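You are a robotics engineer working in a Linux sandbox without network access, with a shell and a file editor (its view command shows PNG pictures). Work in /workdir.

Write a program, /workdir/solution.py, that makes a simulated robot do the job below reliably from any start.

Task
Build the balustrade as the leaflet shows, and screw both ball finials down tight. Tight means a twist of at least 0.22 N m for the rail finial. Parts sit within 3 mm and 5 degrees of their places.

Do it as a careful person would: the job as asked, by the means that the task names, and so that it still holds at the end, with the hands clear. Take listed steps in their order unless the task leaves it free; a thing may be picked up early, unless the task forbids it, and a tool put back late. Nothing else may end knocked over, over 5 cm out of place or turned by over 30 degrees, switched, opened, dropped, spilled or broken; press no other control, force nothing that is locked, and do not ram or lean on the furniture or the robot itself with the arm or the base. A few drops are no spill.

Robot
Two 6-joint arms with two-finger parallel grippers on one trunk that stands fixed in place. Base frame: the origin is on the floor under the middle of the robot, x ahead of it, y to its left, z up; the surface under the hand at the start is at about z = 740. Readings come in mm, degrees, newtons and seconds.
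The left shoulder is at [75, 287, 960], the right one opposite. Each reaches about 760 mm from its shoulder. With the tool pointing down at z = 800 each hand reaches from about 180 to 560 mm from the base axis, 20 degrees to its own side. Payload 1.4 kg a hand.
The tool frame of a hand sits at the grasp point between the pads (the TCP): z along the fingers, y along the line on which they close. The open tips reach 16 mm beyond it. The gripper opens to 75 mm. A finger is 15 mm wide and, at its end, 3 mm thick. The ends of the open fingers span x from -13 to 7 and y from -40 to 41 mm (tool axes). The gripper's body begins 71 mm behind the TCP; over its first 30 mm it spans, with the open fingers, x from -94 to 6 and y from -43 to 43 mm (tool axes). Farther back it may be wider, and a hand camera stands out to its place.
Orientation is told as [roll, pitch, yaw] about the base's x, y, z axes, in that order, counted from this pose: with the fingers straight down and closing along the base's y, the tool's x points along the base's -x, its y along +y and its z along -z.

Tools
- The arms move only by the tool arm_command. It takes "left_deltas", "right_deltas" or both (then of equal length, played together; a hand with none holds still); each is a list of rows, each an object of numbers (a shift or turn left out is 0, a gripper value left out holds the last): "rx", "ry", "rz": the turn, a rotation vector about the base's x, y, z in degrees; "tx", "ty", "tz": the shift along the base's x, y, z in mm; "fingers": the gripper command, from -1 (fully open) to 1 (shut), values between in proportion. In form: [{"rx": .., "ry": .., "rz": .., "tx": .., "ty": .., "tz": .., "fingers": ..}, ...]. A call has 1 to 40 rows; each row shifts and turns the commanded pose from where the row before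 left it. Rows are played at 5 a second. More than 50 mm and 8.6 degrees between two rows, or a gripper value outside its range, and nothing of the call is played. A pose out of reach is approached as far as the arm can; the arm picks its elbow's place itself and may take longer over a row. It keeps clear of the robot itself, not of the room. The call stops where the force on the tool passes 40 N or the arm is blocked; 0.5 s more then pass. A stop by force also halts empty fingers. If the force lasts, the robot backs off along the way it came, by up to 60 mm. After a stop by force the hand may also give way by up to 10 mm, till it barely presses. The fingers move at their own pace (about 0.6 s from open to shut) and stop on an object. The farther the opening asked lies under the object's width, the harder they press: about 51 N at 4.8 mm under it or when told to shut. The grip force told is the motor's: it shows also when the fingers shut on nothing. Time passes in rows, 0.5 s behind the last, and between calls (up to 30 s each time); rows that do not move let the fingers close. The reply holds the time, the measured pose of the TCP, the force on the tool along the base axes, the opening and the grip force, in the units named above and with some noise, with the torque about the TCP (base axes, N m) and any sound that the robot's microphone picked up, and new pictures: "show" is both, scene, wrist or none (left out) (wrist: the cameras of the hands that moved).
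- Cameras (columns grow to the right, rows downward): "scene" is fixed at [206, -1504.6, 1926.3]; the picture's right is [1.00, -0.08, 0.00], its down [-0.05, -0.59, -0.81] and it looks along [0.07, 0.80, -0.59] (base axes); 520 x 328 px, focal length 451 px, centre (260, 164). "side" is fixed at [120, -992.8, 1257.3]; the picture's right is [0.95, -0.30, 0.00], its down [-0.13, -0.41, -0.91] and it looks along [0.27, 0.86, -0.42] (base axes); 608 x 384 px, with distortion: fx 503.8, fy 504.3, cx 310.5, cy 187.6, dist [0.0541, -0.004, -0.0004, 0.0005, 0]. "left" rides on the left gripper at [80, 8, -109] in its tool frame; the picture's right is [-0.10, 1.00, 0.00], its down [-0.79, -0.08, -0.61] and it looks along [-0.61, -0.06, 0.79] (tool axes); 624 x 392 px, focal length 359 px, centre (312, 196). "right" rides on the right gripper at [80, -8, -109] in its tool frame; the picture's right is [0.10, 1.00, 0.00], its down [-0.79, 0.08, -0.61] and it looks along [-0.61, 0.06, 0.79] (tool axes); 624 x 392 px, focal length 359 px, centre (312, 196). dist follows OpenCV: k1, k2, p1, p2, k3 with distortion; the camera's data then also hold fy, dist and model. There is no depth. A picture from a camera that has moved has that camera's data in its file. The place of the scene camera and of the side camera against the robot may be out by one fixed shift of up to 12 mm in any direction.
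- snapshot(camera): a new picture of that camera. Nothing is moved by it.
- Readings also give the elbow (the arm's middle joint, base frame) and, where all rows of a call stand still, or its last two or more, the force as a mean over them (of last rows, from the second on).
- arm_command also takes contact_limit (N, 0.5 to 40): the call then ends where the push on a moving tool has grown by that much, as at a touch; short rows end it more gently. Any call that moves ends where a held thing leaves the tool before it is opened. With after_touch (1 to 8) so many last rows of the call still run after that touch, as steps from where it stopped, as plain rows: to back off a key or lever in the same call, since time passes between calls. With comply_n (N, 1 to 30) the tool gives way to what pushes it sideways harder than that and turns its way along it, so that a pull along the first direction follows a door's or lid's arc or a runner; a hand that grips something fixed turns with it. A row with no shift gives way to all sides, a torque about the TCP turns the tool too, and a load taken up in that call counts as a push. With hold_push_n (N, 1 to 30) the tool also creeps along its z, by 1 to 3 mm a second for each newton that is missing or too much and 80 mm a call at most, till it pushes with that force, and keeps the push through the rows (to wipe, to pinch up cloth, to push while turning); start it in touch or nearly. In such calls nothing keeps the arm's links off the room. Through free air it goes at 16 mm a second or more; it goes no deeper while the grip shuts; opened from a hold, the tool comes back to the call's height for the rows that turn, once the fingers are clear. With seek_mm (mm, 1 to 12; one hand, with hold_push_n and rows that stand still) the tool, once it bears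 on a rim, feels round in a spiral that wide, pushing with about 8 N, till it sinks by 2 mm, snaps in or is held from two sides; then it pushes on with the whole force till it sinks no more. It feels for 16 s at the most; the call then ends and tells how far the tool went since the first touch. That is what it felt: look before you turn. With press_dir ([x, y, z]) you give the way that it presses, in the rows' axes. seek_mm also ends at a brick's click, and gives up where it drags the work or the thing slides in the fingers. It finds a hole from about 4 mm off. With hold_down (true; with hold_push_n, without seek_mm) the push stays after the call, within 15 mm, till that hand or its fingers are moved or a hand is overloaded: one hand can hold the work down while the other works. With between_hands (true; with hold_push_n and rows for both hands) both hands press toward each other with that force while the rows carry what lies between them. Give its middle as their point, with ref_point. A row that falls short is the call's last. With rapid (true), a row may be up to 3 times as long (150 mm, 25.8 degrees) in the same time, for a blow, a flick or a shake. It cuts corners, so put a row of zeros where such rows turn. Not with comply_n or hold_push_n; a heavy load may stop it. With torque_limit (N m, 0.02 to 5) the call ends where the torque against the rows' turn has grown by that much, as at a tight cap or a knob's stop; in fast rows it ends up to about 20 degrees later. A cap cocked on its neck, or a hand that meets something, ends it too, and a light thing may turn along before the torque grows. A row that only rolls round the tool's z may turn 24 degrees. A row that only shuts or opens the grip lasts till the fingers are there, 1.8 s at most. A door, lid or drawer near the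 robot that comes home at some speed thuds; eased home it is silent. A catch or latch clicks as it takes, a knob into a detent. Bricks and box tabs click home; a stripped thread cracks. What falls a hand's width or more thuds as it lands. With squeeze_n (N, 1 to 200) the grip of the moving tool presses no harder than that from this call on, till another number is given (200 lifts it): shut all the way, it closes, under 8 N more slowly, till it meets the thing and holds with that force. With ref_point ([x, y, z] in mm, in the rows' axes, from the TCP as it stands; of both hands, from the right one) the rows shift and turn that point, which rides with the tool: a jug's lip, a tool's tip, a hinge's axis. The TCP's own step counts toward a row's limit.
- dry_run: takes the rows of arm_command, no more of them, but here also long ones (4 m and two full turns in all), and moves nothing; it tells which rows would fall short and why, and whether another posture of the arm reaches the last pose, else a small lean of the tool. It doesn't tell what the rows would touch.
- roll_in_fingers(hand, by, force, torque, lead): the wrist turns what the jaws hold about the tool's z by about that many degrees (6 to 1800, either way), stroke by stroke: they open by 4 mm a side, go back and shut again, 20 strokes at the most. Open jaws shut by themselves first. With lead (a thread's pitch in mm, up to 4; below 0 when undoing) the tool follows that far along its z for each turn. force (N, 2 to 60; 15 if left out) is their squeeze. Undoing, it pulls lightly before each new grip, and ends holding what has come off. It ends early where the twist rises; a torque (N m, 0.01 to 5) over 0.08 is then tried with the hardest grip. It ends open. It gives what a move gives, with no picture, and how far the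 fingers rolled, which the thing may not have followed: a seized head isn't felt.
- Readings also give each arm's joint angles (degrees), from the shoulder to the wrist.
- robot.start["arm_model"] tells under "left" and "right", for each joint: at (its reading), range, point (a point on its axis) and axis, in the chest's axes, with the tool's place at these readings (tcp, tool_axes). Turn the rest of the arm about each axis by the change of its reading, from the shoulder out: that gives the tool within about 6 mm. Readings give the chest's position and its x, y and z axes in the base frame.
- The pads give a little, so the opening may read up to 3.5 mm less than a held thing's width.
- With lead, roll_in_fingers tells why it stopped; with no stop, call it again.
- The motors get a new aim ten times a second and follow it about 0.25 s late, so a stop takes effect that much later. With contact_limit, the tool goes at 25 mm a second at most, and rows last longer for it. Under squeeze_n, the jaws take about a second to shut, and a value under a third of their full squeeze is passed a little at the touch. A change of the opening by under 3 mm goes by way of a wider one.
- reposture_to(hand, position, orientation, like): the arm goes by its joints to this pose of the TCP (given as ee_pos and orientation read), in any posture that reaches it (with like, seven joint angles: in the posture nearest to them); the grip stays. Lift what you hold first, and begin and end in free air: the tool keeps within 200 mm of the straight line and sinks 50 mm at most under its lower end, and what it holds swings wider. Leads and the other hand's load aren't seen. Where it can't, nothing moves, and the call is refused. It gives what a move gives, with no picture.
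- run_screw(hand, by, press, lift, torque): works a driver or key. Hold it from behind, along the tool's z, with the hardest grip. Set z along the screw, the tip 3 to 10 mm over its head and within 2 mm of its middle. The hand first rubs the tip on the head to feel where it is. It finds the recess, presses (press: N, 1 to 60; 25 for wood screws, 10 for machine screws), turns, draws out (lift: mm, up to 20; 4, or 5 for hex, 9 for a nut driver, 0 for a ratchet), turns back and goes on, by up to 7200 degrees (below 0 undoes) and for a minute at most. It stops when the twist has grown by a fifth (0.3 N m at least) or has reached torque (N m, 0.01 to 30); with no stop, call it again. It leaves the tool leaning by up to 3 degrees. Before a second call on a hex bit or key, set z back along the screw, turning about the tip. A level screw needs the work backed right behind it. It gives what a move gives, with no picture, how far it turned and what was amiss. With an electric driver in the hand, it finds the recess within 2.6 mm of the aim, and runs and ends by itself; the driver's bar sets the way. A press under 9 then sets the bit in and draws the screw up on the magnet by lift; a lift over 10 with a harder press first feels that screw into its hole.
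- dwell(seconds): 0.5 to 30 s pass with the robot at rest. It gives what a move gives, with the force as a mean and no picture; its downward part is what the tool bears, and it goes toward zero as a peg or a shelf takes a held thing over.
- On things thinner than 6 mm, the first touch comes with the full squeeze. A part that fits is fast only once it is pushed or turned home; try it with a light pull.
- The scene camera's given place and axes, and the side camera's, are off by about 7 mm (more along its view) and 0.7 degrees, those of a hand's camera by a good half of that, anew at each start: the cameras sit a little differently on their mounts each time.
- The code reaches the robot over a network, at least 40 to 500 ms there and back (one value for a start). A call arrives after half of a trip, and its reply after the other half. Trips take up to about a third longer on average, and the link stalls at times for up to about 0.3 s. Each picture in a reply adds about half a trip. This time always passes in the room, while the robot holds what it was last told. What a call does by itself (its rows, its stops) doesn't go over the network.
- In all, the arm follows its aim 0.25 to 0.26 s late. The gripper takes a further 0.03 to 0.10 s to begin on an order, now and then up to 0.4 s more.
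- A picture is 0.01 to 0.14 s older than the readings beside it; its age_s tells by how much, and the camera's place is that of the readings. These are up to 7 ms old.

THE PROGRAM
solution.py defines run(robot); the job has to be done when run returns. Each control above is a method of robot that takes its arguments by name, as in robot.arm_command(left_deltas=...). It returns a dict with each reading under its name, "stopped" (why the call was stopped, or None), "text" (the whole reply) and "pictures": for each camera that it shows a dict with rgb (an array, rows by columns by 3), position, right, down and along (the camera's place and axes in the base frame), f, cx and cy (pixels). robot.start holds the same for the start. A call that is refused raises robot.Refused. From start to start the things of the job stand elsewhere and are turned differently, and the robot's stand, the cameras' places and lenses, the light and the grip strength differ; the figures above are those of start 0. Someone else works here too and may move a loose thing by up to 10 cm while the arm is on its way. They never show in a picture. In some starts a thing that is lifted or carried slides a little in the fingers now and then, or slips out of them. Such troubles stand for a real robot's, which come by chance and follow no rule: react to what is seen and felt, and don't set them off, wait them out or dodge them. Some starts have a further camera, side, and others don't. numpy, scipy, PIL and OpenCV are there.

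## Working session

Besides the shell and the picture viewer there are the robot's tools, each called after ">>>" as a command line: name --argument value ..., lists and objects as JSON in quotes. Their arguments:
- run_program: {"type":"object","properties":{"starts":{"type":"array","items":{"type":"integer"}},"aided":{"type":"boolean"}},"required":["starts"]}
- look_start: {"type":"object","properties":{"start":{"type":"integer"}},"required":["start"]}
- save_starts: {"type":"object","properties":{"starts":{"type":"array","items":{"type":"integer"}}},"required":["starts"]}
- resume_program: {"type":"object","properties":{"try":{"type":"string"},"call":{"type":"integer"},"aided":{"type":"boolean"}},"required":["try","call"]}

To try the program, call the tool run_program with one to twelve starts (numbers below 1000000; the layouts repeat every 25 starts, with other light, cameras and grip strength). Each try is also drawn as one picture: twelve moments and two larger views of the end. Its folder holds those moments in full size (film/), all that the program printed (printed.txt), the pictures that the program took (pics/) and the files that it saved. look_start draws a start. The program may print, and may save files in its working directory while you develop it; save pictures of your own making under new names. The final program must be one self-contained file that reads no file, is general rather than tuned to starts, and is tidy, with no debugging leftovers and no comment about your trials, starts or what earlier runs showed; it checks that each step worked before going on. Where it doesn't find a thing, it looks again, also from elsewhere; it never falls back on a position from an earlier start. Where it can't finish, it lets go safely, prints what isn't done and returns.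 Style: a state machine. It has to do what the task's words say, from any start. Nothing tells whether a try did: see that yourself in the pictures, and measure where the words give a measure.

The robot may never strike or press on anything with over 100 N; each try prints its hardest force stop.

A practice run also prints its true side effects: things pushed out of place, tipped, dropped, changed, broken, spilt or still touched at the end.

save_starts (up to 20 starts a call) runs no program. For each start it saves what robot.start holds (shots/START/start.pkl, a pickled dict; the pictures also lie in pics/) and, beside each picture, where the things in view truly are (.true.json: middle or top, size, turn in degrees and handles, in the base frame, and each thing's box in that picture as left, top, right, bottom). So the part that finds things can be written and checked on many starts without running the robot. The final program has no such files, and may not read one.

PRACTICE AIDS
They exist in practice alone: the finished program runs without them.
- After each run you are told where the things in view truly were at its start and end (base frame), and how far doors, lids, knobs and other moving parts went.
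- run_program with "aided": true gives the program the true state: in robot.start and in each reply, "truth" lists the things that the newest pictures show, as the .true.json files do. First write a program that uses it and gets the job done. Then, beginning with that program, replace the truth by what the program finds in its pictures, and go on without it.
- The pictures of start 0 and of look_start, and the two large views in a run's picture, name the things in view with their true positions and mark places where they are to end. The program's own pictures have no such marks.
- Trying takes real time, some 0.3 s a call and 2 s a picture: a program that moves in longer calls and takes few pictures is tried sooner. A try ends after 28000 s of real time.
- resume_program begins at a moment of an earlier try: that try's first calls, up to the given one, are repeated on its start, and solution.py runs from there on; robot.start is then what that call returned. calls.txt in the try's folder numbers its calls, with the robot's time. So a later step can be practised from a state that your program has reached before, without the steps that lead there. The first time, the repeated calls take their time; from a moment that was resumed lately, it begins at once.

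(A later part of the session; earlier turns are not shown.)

```bash
cd /workdir && cat src/10_geometry* src/20_kinematics* src/30_arm*
```

```text
import base64
import lzma
import struct
from contextlib import suppress
from dataclasses import dataclass, field, replace
from enum import Enum, auto

import cv2
import numpy as np
from scipy.optimize import linear_sum_assignment
from scipy.spatial import cKDTree
from scipy.spatial.transform import Rotation

cv2.setNumThreads(1)


class Trouble(Exception):
    """A step did not work; the state machine decides what to do next."""


class NoWay(Trouble):
    """No clear way was found, and nothing has moved."""


class Stopped(Trouble):
    """The robot has ended a call early."""


# ---------------------------------------------------------------- geometry

EX, EY, UP = np.eye(3)
FLAT = EX + EY
TABLE_Z, BOARD_Z = 740.0, 755.0
TOOL_DOWN = np.diag([-1.0, 1.0, -1.0])


def norm(v):
    return np.linalg.norm(v, axis=-1)


def unit(v):
    return v / np.maximum(norm(v), 1e-9)[..., None]


def angle_between(a, b):
    return np.degrees(np.arccos(np.clip(np.sum(unit(a) * unit(b), -1), -1, 1)))


def heading(v):
    return np.degrees(np.arctan2(v[..., 1], v[..., 0]))


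def unit_at(degrees):
    return np.stack([np.cos(np.radians(degrees)), np.sin(np.radians(degrees))], -1)


def turn(vector):
    return Rotation.from_rotvec(np.radians(vector)).as_matrix()


def turn_vector(matrix):
    return np.degrees(Rotation.from_matrix(matrix).as_rotvec())


def about(axis, degrees):
    """Turns about coordinate axis 0, 1 or 2, for any array of angles."""
    c, s = np.cos(np.radians(degrees)), np.sin(np.radians(degrees))
    i, j = (axis + 1) % 3, (axis + 2) % 3
    matrix = np.zeros(np.shape(degrees) + (3, 3))
    matrix[..., axis, axis] = 1
    matrix[..., i, i] = matrix[..., j, j] = c
    matrix[..., j, i], matrix[..., i, j] = s, -s
    return matrix


def apply(matrix, v):
    return (matrix @ np.asarray(v, float)[..., None])[..., 0]


def inverse(matrix):
    return np.swapaxes(matrix, -1, -2)


def turn_onto(axis, start=UP):
    """The smallest turn that takes one direction to another."""
    across = np.cross(start, axis)
    return turn(angle_between(start, axis) * (unit(across) if norm(across) > 1e-6 else EX))


def riding(lever):
    """How a point at the end of a lever moves as the lever's root shifts (mm) and turns (degrees)."""
    return np.c_[np.eye(3), np.radians(np.cross(lever, np.eye(3)))]


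def tool_axes(azimuth, lean):
    """Fingers down, leaning so that they point ahead along the azimuth."""
    return about(2, azimuth) @ about(1, -np.asarray(lean, float)) @ TOOL_DOWN


@dataclass
class Solid:
    """A box whose upright edges are rounded; a cylinder where the radius fills it."""
    centre: np.ndarray
    half: tuple
    radius: float = 0.0
    axes: np.ndarray = field(default_factory=lambda: np.eye(3))

    def distance(self, points):
        d = np.abs((points - self.centre) @ self.axes) - self.half
        x, y, z = d[..., 0] + self.radius, d[..., 1] + self.radius, d[..., 2]
        side = np.hypot(np.maximum(x, 0), np.maximum(y, 0)) + np.minimum(np.maximum(x, y), 0) - self.radius
        return np.hypot(np.maximum(side, 0), np.maximum(z, 0)) + np.minimum(np.maximum(side, z), 0)


def cylinder(centre, radius, height, axis=UP):
    return Solid(np.asarray(centre, float), (radius, radius, height / 2), radius, turn_onto(axis))


def clearance(balls, solids, enough=40.0):
    """Least distance to the solids for each set of balls (x, y, z, radius); capped at `enough`."""
    x, y, z, radii = np.moveaxis(balls, -1, 0).reshape(4, -1).astype(np.float32)
    least, reach = np.full(len(radii), enough, np.float32), radii + np.float32(enough)
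    for solid in solids:
        middle, half = solid.centre.tolist(), (np.abs(solid.axes) @ solid.half).tolist()
        near = np.flatnonzero(np.abs(z - middle[2]) < half[2] + reach)
        for axis, values in ((1, y), (0, x)):
            near = near[np.abs(values[near] - middle[axis]) < half[axis] + reach[near]]
        if len(near):
            least[near] = np.minimum(least[near], solid.distance(np.c_[x[near], y[near], z[near]]) - radii[near])
    return least.reshape(balls.shape[:-1]).min(-1).astype(float)


# ---------------------------------------------------------------- the arms' build

SIDES = {"left": 1, "right": -1}
JOINT_AXES = (2, 1, 1, 1, 0, 2)
LINKS = np.array([[20, 0, 0], [0, 0, 264], [245, 0, 60], [0, 0, -74], [0, 0, 0], [-44, 0, -166.3]])
JOINT_LOW = np.array([-148.0, -88, -58, -178, -88, -118])
JOINT_HIGH = np.array([148.0, 118, 85, -2, 88, 118])
# Degrees by which a joint trails its command, against its motion and one-sidedly: unloaded, and per N m of load.
FRICTION = np.array([[0.42, 0.35, 0.15, 0.74, 0.82, 0.87], [0, 0.12, 0.16, 0.47, 0.95, 0]])
SAG = np.array([[0, 0.09, -0.08, -0.06, 0.03, 0], [0, -0.02, -0.02, 0.09, -0.42, 0]])
LASH = np.array([-0.15, -0.05, -0.03, -0.06, -0.16, -0.2])
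STIFFNESS = np.array([1.4, 1.4, 1.4, 0.175, 0.175, 0.175])  # N m per degree
CAMERA_AXES = Rotation.from_matrix([[-0.0974, -0.787, -0.6093], [0.9953, -0.0772, -0.0595],
                                    [-0.0002, -0.6121, 0.7908]]).as_matrix()
CAMERA_PLACE = np.array([80.0, 7.9, -109.9])
FULL_GAP = 75.0
TRUEST_POSE = np.array([0.0, 30, -7, -23, 0, 0])            # where the tool's place is read without error

# Balls (x, y, z, radius) that fill a hand, in tool axes; a finger's y counts from its inner face.
FINGER_BALLS = np.array(
    [[x, thick / 2, z, max(thick / 2, 2.5)]
     for z, back, thick, count in [(13.5, -2, 3, 2), (8, -7, 4, 3), (1, -13, 5, 3), (-7, -17, 6, 3), (-16, -22, 8, 3),
                                   (-28, -30, 13, 3), (-42, -46, 19, 3), (-58, -94, 24, 5)]
     for x in np.linspace(back + max(thick / 2, 2.5), 7.5 - max(thick / 2, 2.5), count)])
PALM_BALLS = np.array(
    [[x, y, -78, 12] for x in (-84, -64, -44, -24, -4) for y in (-33, -11, 11, 33)]
    + [[-44, 0, z, 31] for z in (-105, -135, -165)] + [[-78, 0, -98, 20]]
    + [[x, x / 11, -123, 8] for x in (-5, 10, 25, 40, 55)] + [[87, 8, -121, 21]], float)
# The robot's shelf, trunk and shoulders, with the allowance that its own guard keeps round them.
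ROBOT_BODY = [Solid(np.array([-20.0, 0, 822.5]), (183, 41.5, 436), 20, about(0, 90)), cylinder([-120, 0, 1300], 45, 800),
              cylinder([60, 300, 945], 58, 200), cylinder([60, -300, 945], 58, 200)]


class Build:
    """One arm's kinematics, with the errors of its joint readings, its camera's mount and its stand."""

    # joint offsets, camera shift and turn, stand shift and turn, joint flex per N m, offsets that pass with the posture
    USUAL = np.r_[0, 0.05, 0.1, 0, 0, 0.5, np.zeros(10), -0.9, 0, 0, 0.04, 0.08, 0.37, 0.62, np.zeros(7)]
    SPREAD = np.r_[0.45, 0.35, 0.3, 2.7, 1.6, 2, 3, 2.2, 4, 0.3, 0.3, 0.3, 0.8, 0.8, 0.6, 0.15, 0.3, 1e-3,
                   1e-3, 0.01, 0.02, 0.08, 0.08, 1e-3, 0.09, 0.08, 0.08, 0.13, 0.13, 0.15]

    def __init__(self, side, errors=USUAL):
        self.side, self.errors, self.offsets = side, errors, errors[:6]
        mirror = np.diag([1.0, side, 1.0])
        self.camera_place = mirror @ CAMERA_PLACE + errors[6:9]
        self.camera_axes = mirror @ CAMERA_AXES @ np.diag([side, 1.0, 1.0]) @ turn(errors[9:12])
        self.root, self.root_axes = np.array([60.0, 300.0 * side, 960.0]), np.eye(3)
        ideal = self.chain(TRUEST_POSE)[0][6]
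        self.root_axes = turn(errors[15:18])
        self.root = self.root + ideal - self.tool(TRUEST_POSE)[0] + errors[12:15]
        self.offsets = errors[:6] + errors[24:]

    def chain(self, angles):
        """Places and axes of the six joints and of the tool, for true joint angles."""
        place, axes = np.broadcast_to(self.root, angles.shape[:-1] + (3,)), self.root_axes
        places, frames = [place], []
        for j in range(6):
            axes = axes @ about(JOINT_AXES[j], angles[..., j])
            place = place + axes @ LINKS[j]
            places.append(place)
            frames.append(axes)
        return places, frames + [axes @ TOOL_DOWN]

    def burden(self, joints):
        """The torque (N m) that the arm's own weight puts on each joint."""
        places, frames = self.chain(joints)
        weights = [((places[1] + places[2]) / 2, 1.47), ((places[2] + places[3]) / 2, 0.98),
                   ((places[3] + places[4]) / 2, 0.47), (places[4] - 20 * frames[4][..., 2], 0.4),
                   (places[6] + frames[6] @ [-44, 0, -100], 0.7)]
        torque = np.zeros(joints.shape)
        for j in range(1, 5):
            lever = sum(mass * (place - places[j]) for place, mass in weights[j - 1:])
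            axis = frames[j][..., JOINT_AXES[j]]
            torque[..., j] = 9.81e-3 * (lever[..., 0] * axis[..., 1] - lever[..., 1] * axis[..., 0])
        return torque

    def misreading(self, joints, way=0.0):
        """True minus read joint angles: a fixed offset, bending under the arm's weight, and backlash."""
        return self.offsets + self.errors[18:24] * self.burden(joints) + LASH * way

    def tool(self, joints, way=0.0):
        places, frames = self.chain(joints + self.misreading(joints, way))
        return places[6], frames[6]

    def camera(self, joints, way=0.0):
        place, axes = self.tool(joints, way)
        return place + axes @ self.camera_place, axes @ self.camera_axes

    def slopes(self, joints):
        """How the tool and the camera shift (mm) and turn (degrees) with each of the errors."""
        builds = [self] + [Build(self.side, self.errors + nudge) for nudge in 1e-3 * np.eye(len(self.errors))]
        place, axes = map(np.array, zip(*[build.tool(joints) for build in builds]))
        eye = place + apply(axes, [build.camera_place for build in builds])
        eye_axes = axes @ [build.camera_axes for build in builds]
        return [1e3 * np.c_[p[1:] - p[0], turn_vector(a[1:] @ a[0].T)].T for p, a in ((place, axes), (eye, eye_axes))]

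    def solve(self, place, axes):
        """The joint readings that put the tool at a pose; NaN where it is out of reach."""
        wrist = (place - 44 * axes[..., 0] - 166.3 * axes[..., 2] - self.root) @ self.root_axes
        yaw = heading(wrist)
        m = about(2, -yaw) @ self.root_axes.T @ axes @ TOOL_DOWN
        pitch = np.arctan2(m[..., 0, 2], m[..., 2, 2])
        out = np.hypot(wrist[..., 0], wrist[..., 1]) - 20 + 74 * np.sin(pitch)
        up = wrist[..., 2] + 74 * np.cos(pitch)
        span, upper, fore = np.hypot(out, up), 264.0, np.hypot(245, 60)
        with np.errstate(invalid="ignore"):
            shoulder = np.arctan2(out, up) - np.arccos((upper ** 2 + span ** 2 - fore ** 2) / (2 * upper * span))
            elbow = np.arccos((span ** 2 - upper ** 2 - fore ** 2) / (2 * upper * fore)) - np.arctan2(245, 60)
        angles = np.degrees(np.stack([np.radians(yaw), shoulder, elbow, pitch - shoulder - elbow,
                                      np.arcsin(np.clip(-m[..., 1, 2], -1, 1)),
                                      np.arctan2(m[..., 1, 0], m[..., 1, 1])], -1))
        return angles - self.misreading(angles)

    def jacobian(self, joints):
        """Tool motion (m and rad) per radian of each joint."""
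        places, frames = self.chain(joints)
        axes = np.array([frames[j][:, JOINT_AXES[j]] for j in range(6)])
        return np.vstack([np.cross(axes, places[6] - np.array(places[:6])).T / 1000, axes.T])

    def balls(self, joints, gap, load=()):
        """Balls that fill the hand, its load and the arm, for each row of joints; the fingers come first."""
        places, frames = self.chain(joints + self.misreading(joints))
        finger = FINGER_BALLS + [0, gap / 2, 0, 0]
        hand = np.vstack([finger, finger * [1, -1, 1, 1], PALM_BALLS * [1, self.side, 1, 1], np.reshape(load, (-1, 4))])
        arm = [(places[4] + 55 * frames[3][..., 0], 38), (places[4] + 30 * frames[3][..., 2], 36), (places[3], 40)]
        arm += [(places[3] + share * (places[2] - places[3]), 38) for share in (0.2, 0.4, 0.6, 0.8, 1.0)]
        centres = np.concatenate([places[6][:, None] + hand[:, :3] @ inverse(frames[6]),
                                  np.stack([centre for centre, _ in arm], 1)], 1)
        radii = np.r_[hand[:, 3], [radius for _, radius in arm]]
        return np.concatenate([centres, np.broadcast_to(radii[:, None], centres.shape[:2] + (1,))], -1)


def joint_room(joints):
    """Degrees to the nearest end of a joint's range; negative out of reach."""
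    return np.nan_to_num(np.minimum(joints - JOINT_LOW, JOINT_HIGH - joints).min(-1), nan=-99.0)


IDEAL = {name: Build(side, 0 * Build.USUAL) for name, side in SIDES.items()}


def read_joints(reply, name):
    """Joint readings in this program's convention, sharpened by the finer reading of the tool's place."""
    q, side = reply[name + "_joint angles"], SIDES[name]
    joints = np.array([-side * q[0], q[1], q[3] - 90, q[4] - 90, side * (q[5] - 90), side * q[6]])
    jacobian = IDEAL[name].jacobian(joints)[:3] * np.radians(1000)
    miss = reply[name + "_ee_pos"] - IDEAL[name].tool(joints)[0]
    return joints + jacobian.T @ np.linalg.solve(jacobian @ jacobian.T + 9 * np.eye(3), miss)


# ---------------------------------------------------------------- moving an arm

RANDOM = np.random.default_rng(0)
OPEN, SHUT = -1.0, 1.0


def fingers_for(gap):
    return float(np.clip(1 - 2 * gap / FULL_GAP, OPEN, SHUT))


@dataclass(eq=False)
class View:
    """A hand camera's picture, with the joint readings it was taken at."""
    arm: "Arm"
    rgb: np.ndarray
    focal: float
    joints: np.ndarray
    way: np.ndarray
    surfaces: np.ndarray = None
    slopes: dict = None

    def camera(self):
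        return self.arm.build.camera(self.joints, self.way)

    def lens(self, shrink=1):
        rows, columns = np.array(self.rgb.shape[:2]) / shrink
        return np.array([[self.focal / shrink, 0, (columns - 1) / 2], [0, self.focal / shrink, (rows - 1) / 2], [0, 0, 1]])

    def shows(self, ray, margin):
        """Whether a direction in the camera's axes lies in the picture, by this many pixels."""
        return (np.abs(ray[:2]) * self.focal < (self.lens()[:2, 2] - margin) * ray[2]).all()

    def bareness(self):
        """For each cell of the picture, how surely it shows the bench or its furniture."""
        return self.surfaces[..., 1:5].sum(2)

    def bare_at(self, point):
        """Whether the picture shows nothing but bench where a thing at this point would appear."""
        place, axes = self.camera()
        seen = (point - place) @ axes
        pixels = (seen + 4 * np.vstack([EX, EY, -EX, -EY])) @ self.lens(4).T
        cells = np.clip(np.round(pixels[:, 1::-1] / pixels[:, 2:]), 0, np.array(self.surfaces.shape[:2]) - 1)
        return self.shows(seen, 15) and self.bareness()[tuple(cells.astype(int).T)].min() > 0.7


class Arm:
    """Plans in joint space, and leads the soft joints by as much as their friction holds them back."""

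    def __init__(self, robot, name):
        self.robot, self.name, self.build = robot, name, Build(SIDES[name])
        self.other = None
        self.held = None        # the part in the fingers, in tool axes
        self.weight = 0.0       # N that the arm bears of it
        self.shunned = []       # postures in which something has gone wrong
        self.way, self.trim = np.zeros(6), np.zeros(6)
        self.read(robot.start)
        self.command, self.goal = self.joints.copy(), self.joints.copy()

    def read(self, reply):
        self.joints, self.gap = read_joints(reply, self.name), reply[self.name + "_finger_gap"]

    def note(self, reply):
        self.read(reply)
        self.other.read(reply)
        return reply

    def load(self):
        return self.held.balls() if self.held else ()

    def leaning(self):
        """The side of its backlash on which each joint rests."""
        return np.clip((self.command - self.joints) / 0.5, -1, 1)

    def pose(self):
        return self.build.tool(self.joints, self.leaning())

    def aimed_pose(self):
        return self.build.tool(self.goal)

    def picture(self):
        shot = self.play([self.command], show="wrist")["pictures"][self.name]
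        return View(self, shot["rgb"], shot["f"], self.joints, self.leaning())

    def anchor(self):
        """Commands the pose the arm is in, after a call that left the commanded pose unknown."""
        place, axes = IDEAL[self.name].tool(self.joints)
        self.command, self.goal, self.trim = self.joints.copy(), self.joints.copy(), np.zeros(6)
        with suppress(self.robot.Refused):
            self.note(self.robot.reposture_to(
                hand=self.name, position=place.tolist(),
                orientation=Rotation.from_matrix(axes @ TOOL_DOWN).as_euler("xyz", degrees=True).tolist()))

    def play(self, commands, fingers=None, rest=0, **options):
        """Sends joint commands as rows of tool motion."""
        path = np.vstack([self.command, commands])
        places, axes = IDEAL[self.name].tool(path)
        counts = 1 + np.maximum(norm(np.diff(places, axis=0)) / 46, norm(turn_vector(axes[1:] @ inverse(axes[:-1]))) / 8)
        path = np.vstack([path[0]] + [np.linspace(a, b, int(n) + 1)[1:] for a, b, n in zip(path, path[1:], counts)])
        path = np.vstack([path] + [path[-1]] * rest)
        places, axes = IDEAL[self.name].tool(path)
        steps = np.c_[np.diff(places, axis=0), turn_vector(axes[1:] @ inverse(axes[:-1]))]
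        rows = [dict(zip(("tx", "ty", "tz", "rx", "ry", "rz"), step)) for step in steps.tolist()]
        if fingers is not None:
            rows[0]["fingers"] = float(fingers)
        for first in range(0, len(rows), 40):
            reply = self.note(self.robot.arm_command(**{self.name + "_deltas": rows[first:first + 40]}, **options))
            self.command = path[min(first + 40, len(rows))]
            if reply["stopped"] or "out of reach" in reply["text"]:
                self.shunned += [] if "torque_limit" in options else [self.goal]
                self.anchor()
                self.other.anchor()
                raise Stopped(f"the {self.name} arm was held up: {reply['stopped'] or 'out of reach'}")
        return reply

    def follow(self, goals, push=0.0, **options):
        """Takes the joints through these readings; `push` is a force (N) for the tool to press with."""
        if joint_room(goals).min() < -2:
            raise NoWay(f"the {self.name} arm cannot go that way")
        force, commands = push + self.weight * UP, []
        for goal, burden in zip(goals, self.build.burden(goals)):
            self.way = np.where(np.abs(goal - self.goal) > 0.03, np.sign(goal - self.goal), self.way)
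            self.goal = goal
            extra = self.build.jacobian(goal)[:3].T @ force / STIFFNESS if force.any() else 0
            lag = (FRICTION[0] + FRICTION[1] * np.abs(burden)) * self.way + SAG[0] + SAG[1] * burden
            commands.append(goal + lag + self.trim + extra)
        return self.play(np.clip(commands, JOINT_LOW - [0, 0, 6, 0, 0, 0], JOINT_HIGH), **options)

    def slide(self, place, axes=None, step=12.0, **options):
        """A straight move of the tool, `step` mm a row."""
        start, start_axes = self.aimed_pose()
        twist = np.zeros(3) if axes is None else turn_vector(axes @ start_axes.T)
        shares = np.linspace(0, 1, 2 + int(max(norm(place - start) / step, norm(twist) / 4)))[1:, None]
        return self.follow(self.build.solve(start + shares * (place - start), turn(shares * twist) @ start_axes), **options)

    def settle(self, place, axes, back, tolerance=1.0, tries=4):
        """Comes in from `back` again and again, with the command trimmed each time, until the tool rests on the spot."""
        goal = self.build.solve(place, axes)
        run_up = goal - self.build.solve(place + back, axes)
        way = np.where(run_up < 0, -1.0, 1.0)
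        swing = way * np.maximum(0.8 - np.abs(run_up), 0)
        path = (goal - np.outer([1, 1, 1, 0.75, 0.5, 0.25, 0.1, 0], run_up)
                - np.outer([0, 1, 1, 0.5, 0, 0, 0, 0], swing))
        along = unit(back)
        for attempt in range(tries):
            self.follow(path, rest=1)
            miss = self.pose()[0] - place
            if max(norm(miss - miss @ along * along), abs(miss @ along) / 2) < tolerance * max(1, 0.5 + attempt / 2):
                break
            if attempt + 1 < tries:
                self.trim = np.clip(self.trim + (0.7 if attempt == 0 else 0.5) * self.shortfall(), -5, 5)
        return miss

    def compliance(self):
        """By how many mm the tool gives way to each newton."""
        jacobian = self.build.jacobian(self.joints)[:3]
        return np.radians(1000) * jacobian / STIFFNESS @ jacobian.T

    def shortfall(self):
        return self.goal - self.joints - LASH * self.leaning()

    def grip(self, fingers, **options):
        self.play([self.command], fingers=fingers, **options)
        return self.gap

    def open_to(self, gap):
        return self.grip(fingers_for(gap))

    def relax(self, **options):
        """Takes the pose that the arm is in as its goal, so that it presses on nothing."""
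        self.way, self.trim = np.zeros(6), np.zeros(6)
        self.goal = self.joints.copy()
        self.follow(self.goal[None], **options)

    def body(self):
        """Balls that fill this arm as it stands, from the shoulder on."""
        upper = np.linspace(*self.build.chain(self.joints)[0][1:3], 5)[:-1]
        return np.vstack([np.c_[upper, np.full(4, 40)], self.build.balls(self.joints[None], self.gap, self.load())[0]])

    def room(self, joints, solids, gap=None):
        """Clearance of the arm from the solids, the robot's body and the other arm, for each row of joints."""
        gap = self.gap if gap is None else gap
        balls = self.build.balls(joints, gap, self.load())
        return np.min([clearance(balls, solids), self.room_from_robot(joints, balls, gap), self.room_from_other(balls)], 0)

    def room_from_robot(self, joints, balls, gap):
        """Clearance from the robot's body and the other upper arm, by the raw readings that the robot's guard goes by."""
        guarded = ROBOT_BODY + [cylinder(self.other.build.root + 150 * UP, 62, 300)]
        least = clearance(balls, guarded, 60)
        near = least < 60
        least[near] = clearance(IDEAL[self.name].balls(joints[near], gap + 28, self.load()), guarded, 45) - 2
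        return least

    def room_from_other(self, balls):
        least, theirs = np.full(len(balls), 100.0), self.other.body()
        near = np.flatnonzero((norm(balls[:, -8:, None, :3] - theirs[-8:, :3]).min((1, 2)) < 520))
        for size in np.unique(np.ceil(theirs[:, 3] / 14)) if len(near) else ():
            group = theirs[np.ceil(theirs[:, 3] / 14) == size]
            apart = cKDTree(group[:, :3]).query(balls[near, :, :3], distance_upper_bound=150)[0]
            least[near] = np.minimum(least[near], (apart - balls[near, :, 3]).min(1) - group[:, 3].max() - 18)
        return least

    def travel(self, goal, solids, margin=25.0, gap=None, **options):
        """Moves through free air to a goal in joint space, along the shortest clear curve of many tried."""
        if joint_room(goal) < 0:
            raise NoWay(f"the {self.name} arm does not reach there")
        start, count = self.goal, 900
        options["fingers"] = None if gap is None else fingers_for(gap)
        s = np.linspace(0, 1, 41)[:, None]
        weights = np.c_[(1 - s) ** 3, 3 * s * (1 - s) ** 2, 3 * s * s * (1 - s), s ** 3]
        bend = (RANDOM.normal(size=(count, 1, 6)) + 0.7 * RANDOM.normal(size=(count, 2, 6))) * [14, 18, 18, 22, 18, 24]
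        bend = (bend + [0, -14, -16, 10, 0, 0]) * np.linspace(0, 1.8, count)[:, None, None]
        shares = RANDOM.uniform([-0.1, 0.5], [0.5, 1.1], (count, 2))[..., None]
        shares[0, :, 0] = 1 / 3, 2 / 3
        inner = np.clip(start + shares * (goal - start) + bend, JOINT_LOW + 2, JOINT_HIGH - 2)
        curves = weights @ np.concatenate([np.tile(start, (count, 1, 1)), inner, np.tile(goal, (count, 1, 1))], 1)
        ends = self.room(np.array([start, goal]), solids, gap) - 1
        for batch in np.split(curves, [1, 10] + list(range(40, count, 60))):
            places = self.build.chain(batch)[0][6]
            gone = np.c_[np.zeros(len(batch)), np.cumsum(norm(np.diff(places, axis=1)), axis=1)]
            needed = np.minimum(margin, np.minimum(ends[0] + 0.25 * gone, ends[1] + 0.25 * (gone[:, -1:] - gone)))
            clear = (self.room(batch.reshape(-1, 6), solids, gap).reshape(gone.shape) >= needed).all(1)
            if clear.any():
                return self.run_along(batch[np.argmin(np.where(clear, gone[:, -1], np.inf))], **options)
        raise NoWay(f"the {self.name} arm finds no clear way")

    def run_along(self, curve, **options):
        places, axes = self.build.tool(curve)
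        rows = np.max([norm(np.diff(places, axis=0)) / 42, norm(turn_vector(axes[1:] @ inverse(axes[:-1]))) / 7.3,
                       np.abs(np.diff(curve, axis=0)).max(1) / 8], axis=0)
        rows *= 1 + np.maximum(-38 - curve[1:, 2], 0) / 14     # a stretched elbow magnifies the force reading
        rows = np.r_[0, np.cumsum(rows + 1e-6)]
        t = np.linspace(0, 1, int(1.2 * rows[-1]) + 3)[1:]
        eased = (0.6 * t + 0.4 * t * t * (3 - 2 * t)) * rows[-1]
        self.trim = np.zeros(6)
        self.follow(np.column_stack([np.interp(eased, rows, joint) for joint in curve.T]), **options)
        if norm(self.pose()[0] - places[-1]) > 25:
            self.shunned.append(self.goal)
            self.relax()
            raise Trouble(f"something is in the {self.name} arm's way")

    def viewpoints(self, target, distances, spots, solids, margin=25.0):
        """Clear poses from which the camera has the target at one of these spots (tangents off its axis)."""
        radial = heading(target - self.build.root)
        azimuth, lean, distance, spot = (grid.ravel() for grid in np.meshgrid(
            radial + np.arange(-100, 101, 12.5), np.arange(-20, 71, 10), distances, np.arange(len(spots))))
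        axes = tool_axes(azimuth, lean)
        sight = apply(axes @ self.build.camera_axes, unit(np.c_[spots, np.ones(len(spots))])[spot])
        eye = target - sight * distance[:, None]
        joints = self.build.solve(eye - axes @ self.build.camera_place, axes)
        keep = np.flatnonzero(joint_room(joints) > 5)
        keep = keep[self.room(joints[keep], solids, 0) > margin]
        return joints[keep], eye[keep]
```

```bash
cd /workdir && cat src/40_parts* src/60_chart*
```

```text
# ---------------------------------------------------------------- the parts and their seats

@dataclass(frozen=True)
class Shape:
    count: int
    radius: float       # half the width at which it is gripped
    height: float
    holds: tuple        # heights over its middle at which the fingers may take it
    reversible: bool    # fits either way up
    weight: float       # N
    lying: tuple        # its tilt and the height of its middle when it is laid down; a cover falls upright from there
    leeway: float       # tilt from which it rights itself when it is let go


SHAPES = {
    "cover": Shape(2, 25.0, 18, (-0.5,), False, 0.5, (60, 26.5), 25),
    "rod": Shape(3, 6.0, 164, (-30, -15, 0, 20, 45), True, 0.5, (90, 6), 0),
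    "sleeve": Shape(2, 11.5, 46, (0, 12), True, 0.3, (90, 11.5), 10),
    "cup": Shape(1, 19.0, 30, (-5, -2), False, 0.5, (107, 18), 30),
    "urn": Shape(1, 23.0, 62, (4.5,), False, 1.0, (83, 21.5), 10),
    "bead": Shape(2, 19.5, 33, (0,), True, 0.5, (90, 19.5), 12),
    "rail": Shape(1, 18.0, 18, (1, 4), False, 5.0, (0, 9), 0),
    "collar": Shape(2, 17.5, 12, (2.5,), True, 0.3, (90, 17.5), 30),
    "finial": Shape(2, 17.7, 46, (5.3,), False, 0.8, (79, 17), 10),
}
ROUND_KINDS, LONG_KINDS = ("cover", "sleeve", "cup", "bead", "urn", "collar", "finial"), ("rod", "rail")
POST_X, HOLE_X, RAIL_LENGTH = 125.0, 60.0, 304.0
BEAM_TOP, ROD_TOP, SHOULDER, STUD_TOP = 40.0, 179.0, 170.0, 209.0    # over the table
BASE_KINDS = ("hole", "shoulder", "stud")
BASE_FEATURES = ([("hole", np.array([x, 0, BEAM_TOP])) for x in (-HOLE_X, 0, HOLE_X)]
                 + [(kind, np.array([x, 0, z])) for kind, z in (("shoulder", SHOULDER - 3), ("stud", STUD_TOP))
                    for x in (-POST_X, POST_X)])


@dataclass(eq=False)
class Seat:
    """A part's place: how far along the base, and how high its middle, over the table."""
    step: int
    kind: str
    x: float
    z: float
    top: float              # the part has to come in from over this height
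    tried: bool = False     # a part has been brought to it
    filled: bool = False
    tight: bool = False

    @property
    def hover(self):
        """Height of the part's middle while it waits to go in."""
        return self.top + SHAPES[self.kind].height / 2 + 22

    @property
    def entry(self):
        """Height of the part's middle as it meets the close fit."""
        return (SHOULDER if self.kind == "cover" else self.top) + SHAPES[self.kind].height / 2


def leaflet_seats():
    posts, outer = (-POST_X, POST_X), (-HOLE_X, HOLE_X)
    return ([Seat(2, "cover", x, 49, STUD_TOP) for x in posts]
            + [Seat(3, "rod", x, ROD_TOP - 82, BEAM_TOP) for x in (0, *outer)]
            + [Seat(4, "cup", 0, 55, ROD_TOP)] + [Seat(4, "sleeve", x, 63, ROD_TOP) for x in outer]
            + [Seat(5, "urn", 0, 101, ROD_TOP)] + [Seat(5, "bead", x, 102.5, ROD_TOP) for x in outer]
            + [Seat(6, "rail", 0, 179, STUD_TOP)]
            + [Seat(7, "collar", x, 194, STUD_TOP) for x in posts]
            + [Seat(8, "finial", x, 223, STUD_TOP) for x in posts])


@dataclass(eq=False)
class Part:
    """A part at a pose: z runs along its bore, and x along the rail."""
    kind: str
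    centre: np.ndarray
    axes: np.ndarray
    marks: tuple = ()

    @property
    def shape(self):
        return SHAPES[self.kind]

    @property
    def tilt(self):
        return angle_between(self.axes[:, 2], UP)

    def turned(self, matrix):
        return replace(self, axes=self.axes @ matrix)

    def landmarks(self):
        """What the eye sees of it: kind, place and axis of each feature."""
        x, _, z = self.axes.T
        if self.kind == "rod":
            return [("tip", self.centre + end * self.shape.height / 2 * z, end * z) for end in (1, -1)]
        if self.kind == "rail":
            return [("eye", self.centre + end * POST_X * x + self.shape.height / 2 * z, -end * x) for end in (-1, 1)]
        return [(self.kind, self.centre, z)]

    def solid(self):
        shape = self.shape
        if self.kind == "rail":
            return Solid(self.centre, (RAIL_LENGTH / 2, shape.radius, shape.height / 2), 0, self.axes)
        return Solid(self.centre, (shape.radius, shape.radius, shape.height / 2), shape.radius, self.axes)

    def balls(self):
        """Balls that roughly fill it."""
        shape = self.shape
        if self.kind == "rail":
            inside, radius = [[x, y, 0] for x in np.linspace(-143, 143, 14) for y in (-9, 9)], 11
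        elif shape.height > 1.5 * shape.radius:
            radius, end = shape.radius, max(shape.height / 2 - shape.radius, 0)
            inside = np.outer(np.linspace(-end, end, 2 + int(end / 7)), UP)
        else:
            radius = shape.height / 2
            inside = about(2, np.arange(0, 360, 45)) @ [shape.radius - radius, 0, 0]
        return np.c_[self.centre + inside @ self.axes.T, np.full(len(inside), radius)]


@dataclass
class Base:
    """The balustrade's base, standing at x, y and turned by yaw."""
    pose: np.ndarray

    @property
    def axes(self):
        return about(2, self.pose[2])

    def point(self, x, z):
        return np.r_[self.pose[:2], TABLE_Z] + self.axes @ [x, 0, z]

    def seated(self, seat):
        return Part(seat.kind, self.point(seat.x, seat.z), self.axes)

    def footing(self):
        return ([Solid(self.point(0, 24), (158, 27, 16), 0, self.axes)]
                + [Solid(self.point(x, 4), (32, 65, 4), 0, self.axes) for x in (-POST_X, POST_X)])

    def posts(self):
        return [cylinder(self.point(x, top / 2), radius, top)
                for x in (-POST_X, POST_X) for radius, top in ((12, SHOULDER), (4.5, STUD_TOP))]


# ---------------------------------------------------------------- where things are

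MARKED_BY = {kind: kind for kind in ROUND_KINDS} | {"rod": "tip", "rail": "eye"}


def standing_levels(kind):
    """Heights at which a sighted thing is found when it stands upright."""
    if kind in ROUND_KINDS:
        return [floor + SHAPES[kind].height / 2 for floor in (TABLE_Z, BOARD_Z)]
    return [TABLE_Z + offset[2] for feature, offset in BASE_FEATURES if feature == kind][:1]


@dataclass(eq=False)
class Mark:
    """A point that is followed from picture to picture. In a hand, its place and axis count in tool axes."""
    kind: str
    carrier: Arm = None
    credit: float = 0.0
    seen: int = -1          # number of the last picture that showed it
    levelled: bool = False
    spread: np.ndarray = field(default_factory=lambda: np.zeros((3, 3)))
    top: np.ndarray = field(default_factory=lambda: np.zeros(3))

    def vote(self, axis, sense, weight):
        self.spread = 0.9 * self.spread + weight * np.outer(axis, axis)
        self.top = 0.9 * self.top + weight * sense * axis

    def axis(self):
        axis = np.linalg.eigh(self.spread)[1][:, 2]
        sense = axis @ self.top / (np.trace(self.spread) + 1e-9)
        if self.kind in ROUND_KINDS and not self.carrier and abs(axis[2]) < 0.4:    # a lying part slopes one way only
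            sense += np.clip(12 * axis[2] * np.cos(np.radians(SHAPES[self.kind].lying[0])), -0.8, 0.8)
        return axis * np.copysign(1, sense)


class Chart:
    """A Kalman filter over both arms' build errors and all marks. The base is one mark: x, y and yaw."""

    def __init__(self, arms, seats):
        self.arms, self.seats, self.marks, self.pictures = arms, seats, [], 0
        self.rough, self.started = True, 0      # whether this is a first pass, and how many marks were started
        self.matched = []                       # the known marks in the last picture, once for each feature shown
        self.seeking_base = False               # whether the base may have left the place where it was
        self.postures = {arm: np.zeros(6) for arm in arms}
        self.state = np.tile(Build.USUAL, 2)
        self.doubt = np.diag(np.tile(Build.SPREAD, 2) ** 2)
        self.rebuild()

    def slot(self, owner):
        if isinstance(owner, Arm):
            return len(Build.USUAL) * self.arms.index(owner) + np.arange(len(Build.USUAL))
        return 2 * len(Build.USUAL) + 3 * self.marks.index(owner) + np.arange(3)

    def value(self, mark):
        return self.state[self.slot(mark)]

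    def place(self, mark):
        if mark.carrier is None:
            return self.value(mark)
        place, axes = mark.carrier.pose()
        return place + axes @ self.value(mark)

    def sigma(self, mark):
        return np.sqrt(np.diag(self.doubt)[self.slot(mark)])

    def of(self, *kinds):
        """Marks outside the hands, the most trusted first."""
        return sorted((m for m in self.marks if m.kind in kinds and m.carrier is None), key=lambda m: (-m.credit, -m.seen))

    def add(self, mark, value, sigma):
        self.marks.append(mark)
        self.started += 1
        self.state, self.doubt = np.r_[self.state, value], np.pad(self.doubt, (0, 3))
        self.doubt[self.slot(mark), self.slot(mark)] = np.square(sigma)
        return mark

    def loosen(self, marks, shift, twist=(0, 0, 0), pivot=np.zeros(3)):
        """The marks may have moved as one body: by this much along each axis, and by this much about the pivot."""
        moves = [riding(self.value(mark) - pivot) for mark in marks]
        moves = np.vstack([np.vstack([move[:2] * [1, 1, 0, 0, 0, 1], np.eye(6)[5]]) if mark.kind == "base" else move
                           for mark, move in zip(marks, moves)]) * np.r_[shift, twist]
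        slots = np.ravel([self.slot(mark) for mark in marks])
        self.doubt[np.ix_(slots, slots)] += moves @ moves.T

    def drop(self, *marks):
        for mark in marks:
            if mark in self.marks:
                keep = np.setdiff1d(np.arange(len(self.state)), self.slot(mark))
                self.state, self.doubt = self.state[keep], self.doubt[np.ix_(keep, keep)]
                self.marks.remove(mark)

    def features(self):
        """All that a picture may show: (mark, kind, offset on the base)."""
        return [(mark, kind, offset) for mark in self.marks
                for kind, offset in (BASE_FEATURES if mark.kind == "base" else [(mark.kind, None)])]

    def expected(self, view):
        """Rays and angular sizes of the features that should be in the picture."""
        place, axes = view.camera()
        seen = [((Base(self.value(mark)).point(offset[0], offset[2]) if mark.kind == "base" else self.place(mark)) - place) @ axes
                for mark, _, offset in self.features()]
        return [(unit(v), SPANS[kind] / norm(v)) for v, (_, kind, _) in zip(seen, self.features())
                if view.shows(v, 0) and 50 < norm(v) < 450]

    def linearise(self, view, state, pairs):
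        """Misses (across the ray, and in log distance), their slopes and their noise for (sighting, feature) pairs."""
        builds = {arm: Build(arm.build.side, state[self.slot(arm)]) for arm in view.slopes}
        eye, eye_axes = builds[view.arm].camera(view.joints, view.way)
        hands = {arm: build.tool(arm.joints, arm.leaning()) for arm, build in builds.items() if arm.held}
        misses, slopes, noises = [], [], []
        for sighting, (mark, _, offset) in pairs:
            slot, moves = self.slot(mark), np.zeros((3, len(state)))
            point, moves[:, slot] = state[slot], np.eye(3)
            if mark.kind == "base":
                lever = about(2, point[2]) @ offset
                point, moves[:, slot[2]] = np.r_[point[:2], TABLE_Z] + lever, riding(lever)[:, 5]
            elif mark.carrier:
                hand, moves[:, slot] = hands[mark.carrier]
                point = hand + moves[:, slot] @ point
                moves[:, self.slot(mark.carrier)] = riding(point - hand) @ view.slopes[mark.carrier][0]
            moves[:, self.slot(view.arm)] -= riding(point - eye) @ view.slopes[view.arm][1]
            seen = (point - eye) @ eye_axes
            across, distance = turn_onto(sighting.ray)[:, :2].T, norm(seen)
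            misses.append(np.r_[-across @ seen / distance, np.log(sighting.distance / distance)])
            slopes.append(np.vstack([across - np.outer(across @ seen, seen) / distance ** 2, seen / distance]) @ eye_axes.T @ moves / distance)
            bearing = np.hypot(sighting.blur * SPANS[sighting.kind], 0.25) / sighting.distance
            noises.append([bearing, bearing, 0.015 + 0.8 * sighting.blur])
        return np.ravel(misses), np.vstack(slopes), np.ravel(noises) ** 2

    def pair_up(self, view, sightings):
        """The likeliest set of pairs: each match narrows down where the other things should appear."""
        pairs = [(s, feature) for s in sightings for feature in self.features() if feature[1] == s.kind]
        if not pairs:
            return []
        misses, slopes, noises = self.linearise(view, self.state, pairs)
        every = np.arange(len(pairs))

        def gains(misses, spread):
            blocks, each = spread.reshape(len(pairs), 3, -1, 3)[every, :, every], misses.reshape(-1, 3)
            surprise = np.sum(each * np.linalg.solve(blocks, each[..., None])[..., 0], 1)
            return np.where(np.abs(each).max(1) < 0.5, -0.5 * (surprise + np.linalg.slogdet(blocks + 1e-12 * np.eye(3))[1]) - 1, -1)

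        def follow_from(first, misses, spread):
            chosen, total, free = [], 0.0, np.ones(len(pairs), bool)
            while (gain := gains(misses, spread)[first]) > 0 and free[first]:
                chosen, total = chosen + [pairs[first]], total + gain
                free &= [s is not pairs[first][0] and (f[0] is not pairs[first][1][0] or f[2] is not pairs[first][1][2]) for s, f in pairs]
                rows = 3 * first + np.arange(3)
                pull = np.linalg.solve(spread[np.ix_(rows, rows)], spread[rows]).T
                misses, spread = misses - pull @ misses[rows], spread - pull @ spread[rows] + np.diag(np.isin(np.arange(len(misses)), rows))
                first = np.argmax(np.where(free, gains(misses, spread), -9))
            return total, chosen

        spread = slopes @ self.doubt @ slopes.T + 2 * np.diag(noises)
        return max((follow_from(first, misses, spread) for first in np.argsort(-gains(misses, spread))[:6]),
                   key=lambda outcome: outcome[0])[1]

    def absorb(self, view, sightings):
        """Takes in a picture: corrects builds and marks, starts new marks and discredits those that are gone."""
        self.pictures += 1
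        postures = {arm: arm.joints for arm in self.arms if arm.held} | {view.arm: view.joints}
        self.age(postures)
        view.slopes = {arm: arm.build.slopes(joints) for arm, joints in postures.items()}
        pairs = self.pair_up(view, sightings)
        place, axes = view.camera()
        for sighting in sightings:
            point = place + axes @ sighting.ray * sighting.distance
            if all(sighting is not paired for paired, _ in pairs) and self.could_be_new(sighting, point):
                mark = self.add(Mark(sighting.kind), point, 100)
                pairs.append((sighting, (mark, mark.kind, None)))
        if pairs:
            self.correct(view, pairs)
        axes = view.camera()[1]
        for sighting, (mark, _, _) in pairs:
            mark.credit, mark.seen = min(mark.credit + sighting.quality, 3.0), self.pictures
            axis = axes @ sighting.axis @ (mark.carrier.pose()[1] if mark.carrier else np.eye(3))
            mark.vote(axis, sighting.sense, sighting.quality * (0.03 / sighting.blur) ** 2)
            self.level(mark)
        self.matched = [mark for _, (mark, _, _) in pairs if mark.credit > 1]
        self.rebuild()
        self.discredit(view, sightings)
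        self.find_base()

    def could_be_new(self, sighting, point):
        """Whether an unmatched sighting is clear, and lies where such a thing can be."""
        kind, slack = sighting.kind, 10 + 0.12 * sighting.distance
        if sighting.quality < 0.5 or sighting.distance > 800 or norm(point[:2]) > 950 or point[2] < TABLE_Z - slack:
            return False
        if kind in BASE_KINDS:
            return (self.seeking_base or not self.of("base")) and abs(point[2] - standing_levels(kind)[0]) < slack
        if any(mark.carrier and mark.kind == kind and norm(self.place(mark) - point) < 45 for mark in self.marks):
            return False
        seats = [Base(self.value(mark)).point(seat.x + end, 0) for mark in self.of("base") for seat in self.seats
                 for end in ((-POST_X, POST_X) if seat.kind == "rail" else (0,)) if seat.tried and MARKED_BY[seat.kind] == kind]
        if any(norm((point - seat)[:2]) < slack for seat in seats):
            return True
        return point[2] < (TABLE_Z + ROD_TOP if kind == "tip" else BOARD_Z + 30) + slack

    def age(self, postures):
        """All drifts a little from picture to picture, and an arm's passing offsets fade as it moves."""
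        for arm, joints in postures.items():
            slot, kept = self.slot(arm)[24:], 0.93 * np.exp(-np.abs(joints - self.postures[arm]).max() / 20)
            self.postures[arm] = joints
            self.state[slot] *= kept
            self.doubt[slot] *= kept
            self.doubt[:, slot] *= kept
            self.doubt[slot, slot] += (1 - kept ** 2) * Build.SPREAD[24:] ** 2
        drifts = [[0.08, 0.08, 0.02 if mark.levelled or mark.kind == "base" else 0.08] for mark in self.marks]
        self.doubt += np.diag(np.r_[np.tile(0.008 * Build.SPREAD, 2), np.ravel(drifts)] ** 2)
        self.rebuild()

    def rebuild(self):
        for arm in self.arms:
            arm.build = Build(arm.build.side, self.state[self.slot(arm)])

    def correct(self, view, pairs):
        state = self.state
        for round_ in range(3):
            misses, slopes, noises = self.linearise(view, state, pairs)
            if round_:
                noises = noises * np.repeat(np.maximum(1, np.sum((misses ** 2 / noises).reshape(-1, 3), 1) / 5), 3)
            gain = np.linalg.solve(slopes @ self.doubt @ slopes.T + np.diag(noises), slopes @ self.doubt).T
            state = self.state + gain @ (misses + slopes @ (state - self.state))
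        doubt = self.doubt - gain @ slopes @ self.doubt
        self.state, self.doubt = state, (doubt + doubt.T) / 2
        self.rebuild()

    def level(self, mark):
        """Pins an upright thing's height, once only one of its usual heights fits."""
        if self.rough or mark.levelled or mark.carrier or (mark.kind in ROUND_KINDS and abs(mark.axis()[2]) < 0.985):
            return
        slot = self.slot(mark)[2]
        height, sigma = self.state[slot], self.sigma(mark)[2]
        fitting = [z for z in standing_levels(mark.kind) if abs(z - height) < 2.5 * sigma + 1]
        if len(fitting) == 1 and (sigma < 2 or mark.kind not in ROUND_KINDS):
            gain = self.doubt[slot] / (sigma ** 2 + 0.1)
            self.state, self.doubt = self.state + gain * (fitting[0] - height), self.doubt - np.outer(gain, self.doubt[slot])
            mark.levelled = True

    def discredit(self, view, sightings):
        """A mark loses credit where the picture shows bare furniture, or another thing, in its place."""
        place, axes = view.camera()
        for mark in self.of(*SPANS):
            point = self.value(mark)
            seen = (point - place) @ axes
            if mark.seen == self.pictures or not view.shows(seen, 15) or norm(seen) > 600:
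                continue
            bare = view.bare_at(point - 10 * mark.axis() * (mark.kind in ("tip", "stud", "shoulder")))
            taken = any(norm(np.cross(seen, s.ray)) < 0.7 * SPANS[mark.kind] and s.quality > 0.7
                        and abs(s.distance - norm(seen)) < 0.15 * norm(seen) for s in sightings)
            if self.sigma(mark).max() < 12 + 0.02 * norm(seen) and (bare or taken):
                mark.credit -= min(1.6, 350 / norm(seen)) * (1 if bare else 0.6)
                if mark.credit <= 0:
                    self.drop(mark)

    def find_base(self):
        """Joins stray holes, shoulders and studs into a base, which replaces one that is being sought."""
        strays, old = self.of(*BASE_KINDS), self.of("base")
        if len(strays) < 3 or (old and not self.seeking_base):
            return
        points = np.array([self.value(mark)[:2] for mark in strays])
        guesses = np.array([(i, offset[0]) for i, mark in enumerate(strays) for kind, offset in BASE_FEATURES if kind == mark.kind])
        index, along = guesses[:, 0].astype(int), guesses[:, 1]
        a, b = np.nonzero((along[:, None] > along) & (index[:, None] != index))
        ways = unit(points[index[a]] - points[index[b]])
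        centres = (points[index[a]] + points[index[b]] - ways * (along[a] + along[b])[:, None]) / 2
        fits = norm(centres[:, None] + ways[:, None] * along[:, None] - points[index]) < 9
        scores = fits @ [min(strays[i].credit, 1.5) for i in index] * fits[np.arange(len(a)), a]
        for mark in old:
            scores[norm(centres - self.value(mark)[:2]) > 150] = 0
        if len(a) and scores.max() > 2.6:
            best = scores.argmax()
            yaw = self.value(old[0])[2] if old else 0
            yaw += (heading(ways[best]) - yaw + 90) % 180 - 90
            sigma = 3 + 2 * min(self.sigma(strays[i]).max() for i in index[fits[best]])
            self.drop(*old, *strays)
            self.add(Mark("base", credit=3.0, seen=self.pictures), np.r_[centres[best], yaw], [sigma, sigma, 4])

    def start_over(self):
        """Keeps the estimates as first guesses only, so that pictures taken before calibration can be taken in anew."""
        self.rough = False
        self.drop(*[mark for mark in self.marks if mark.credit < 1.2])
        self.doubt = np.diag(np.r_[np.tile(Build.SPREAD, 2), np.full(3 * len(self.marks), 8.0)] ** 2)
        for mark in self.marks:
            mark.credit = 0.1
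        self.rebuild()
```

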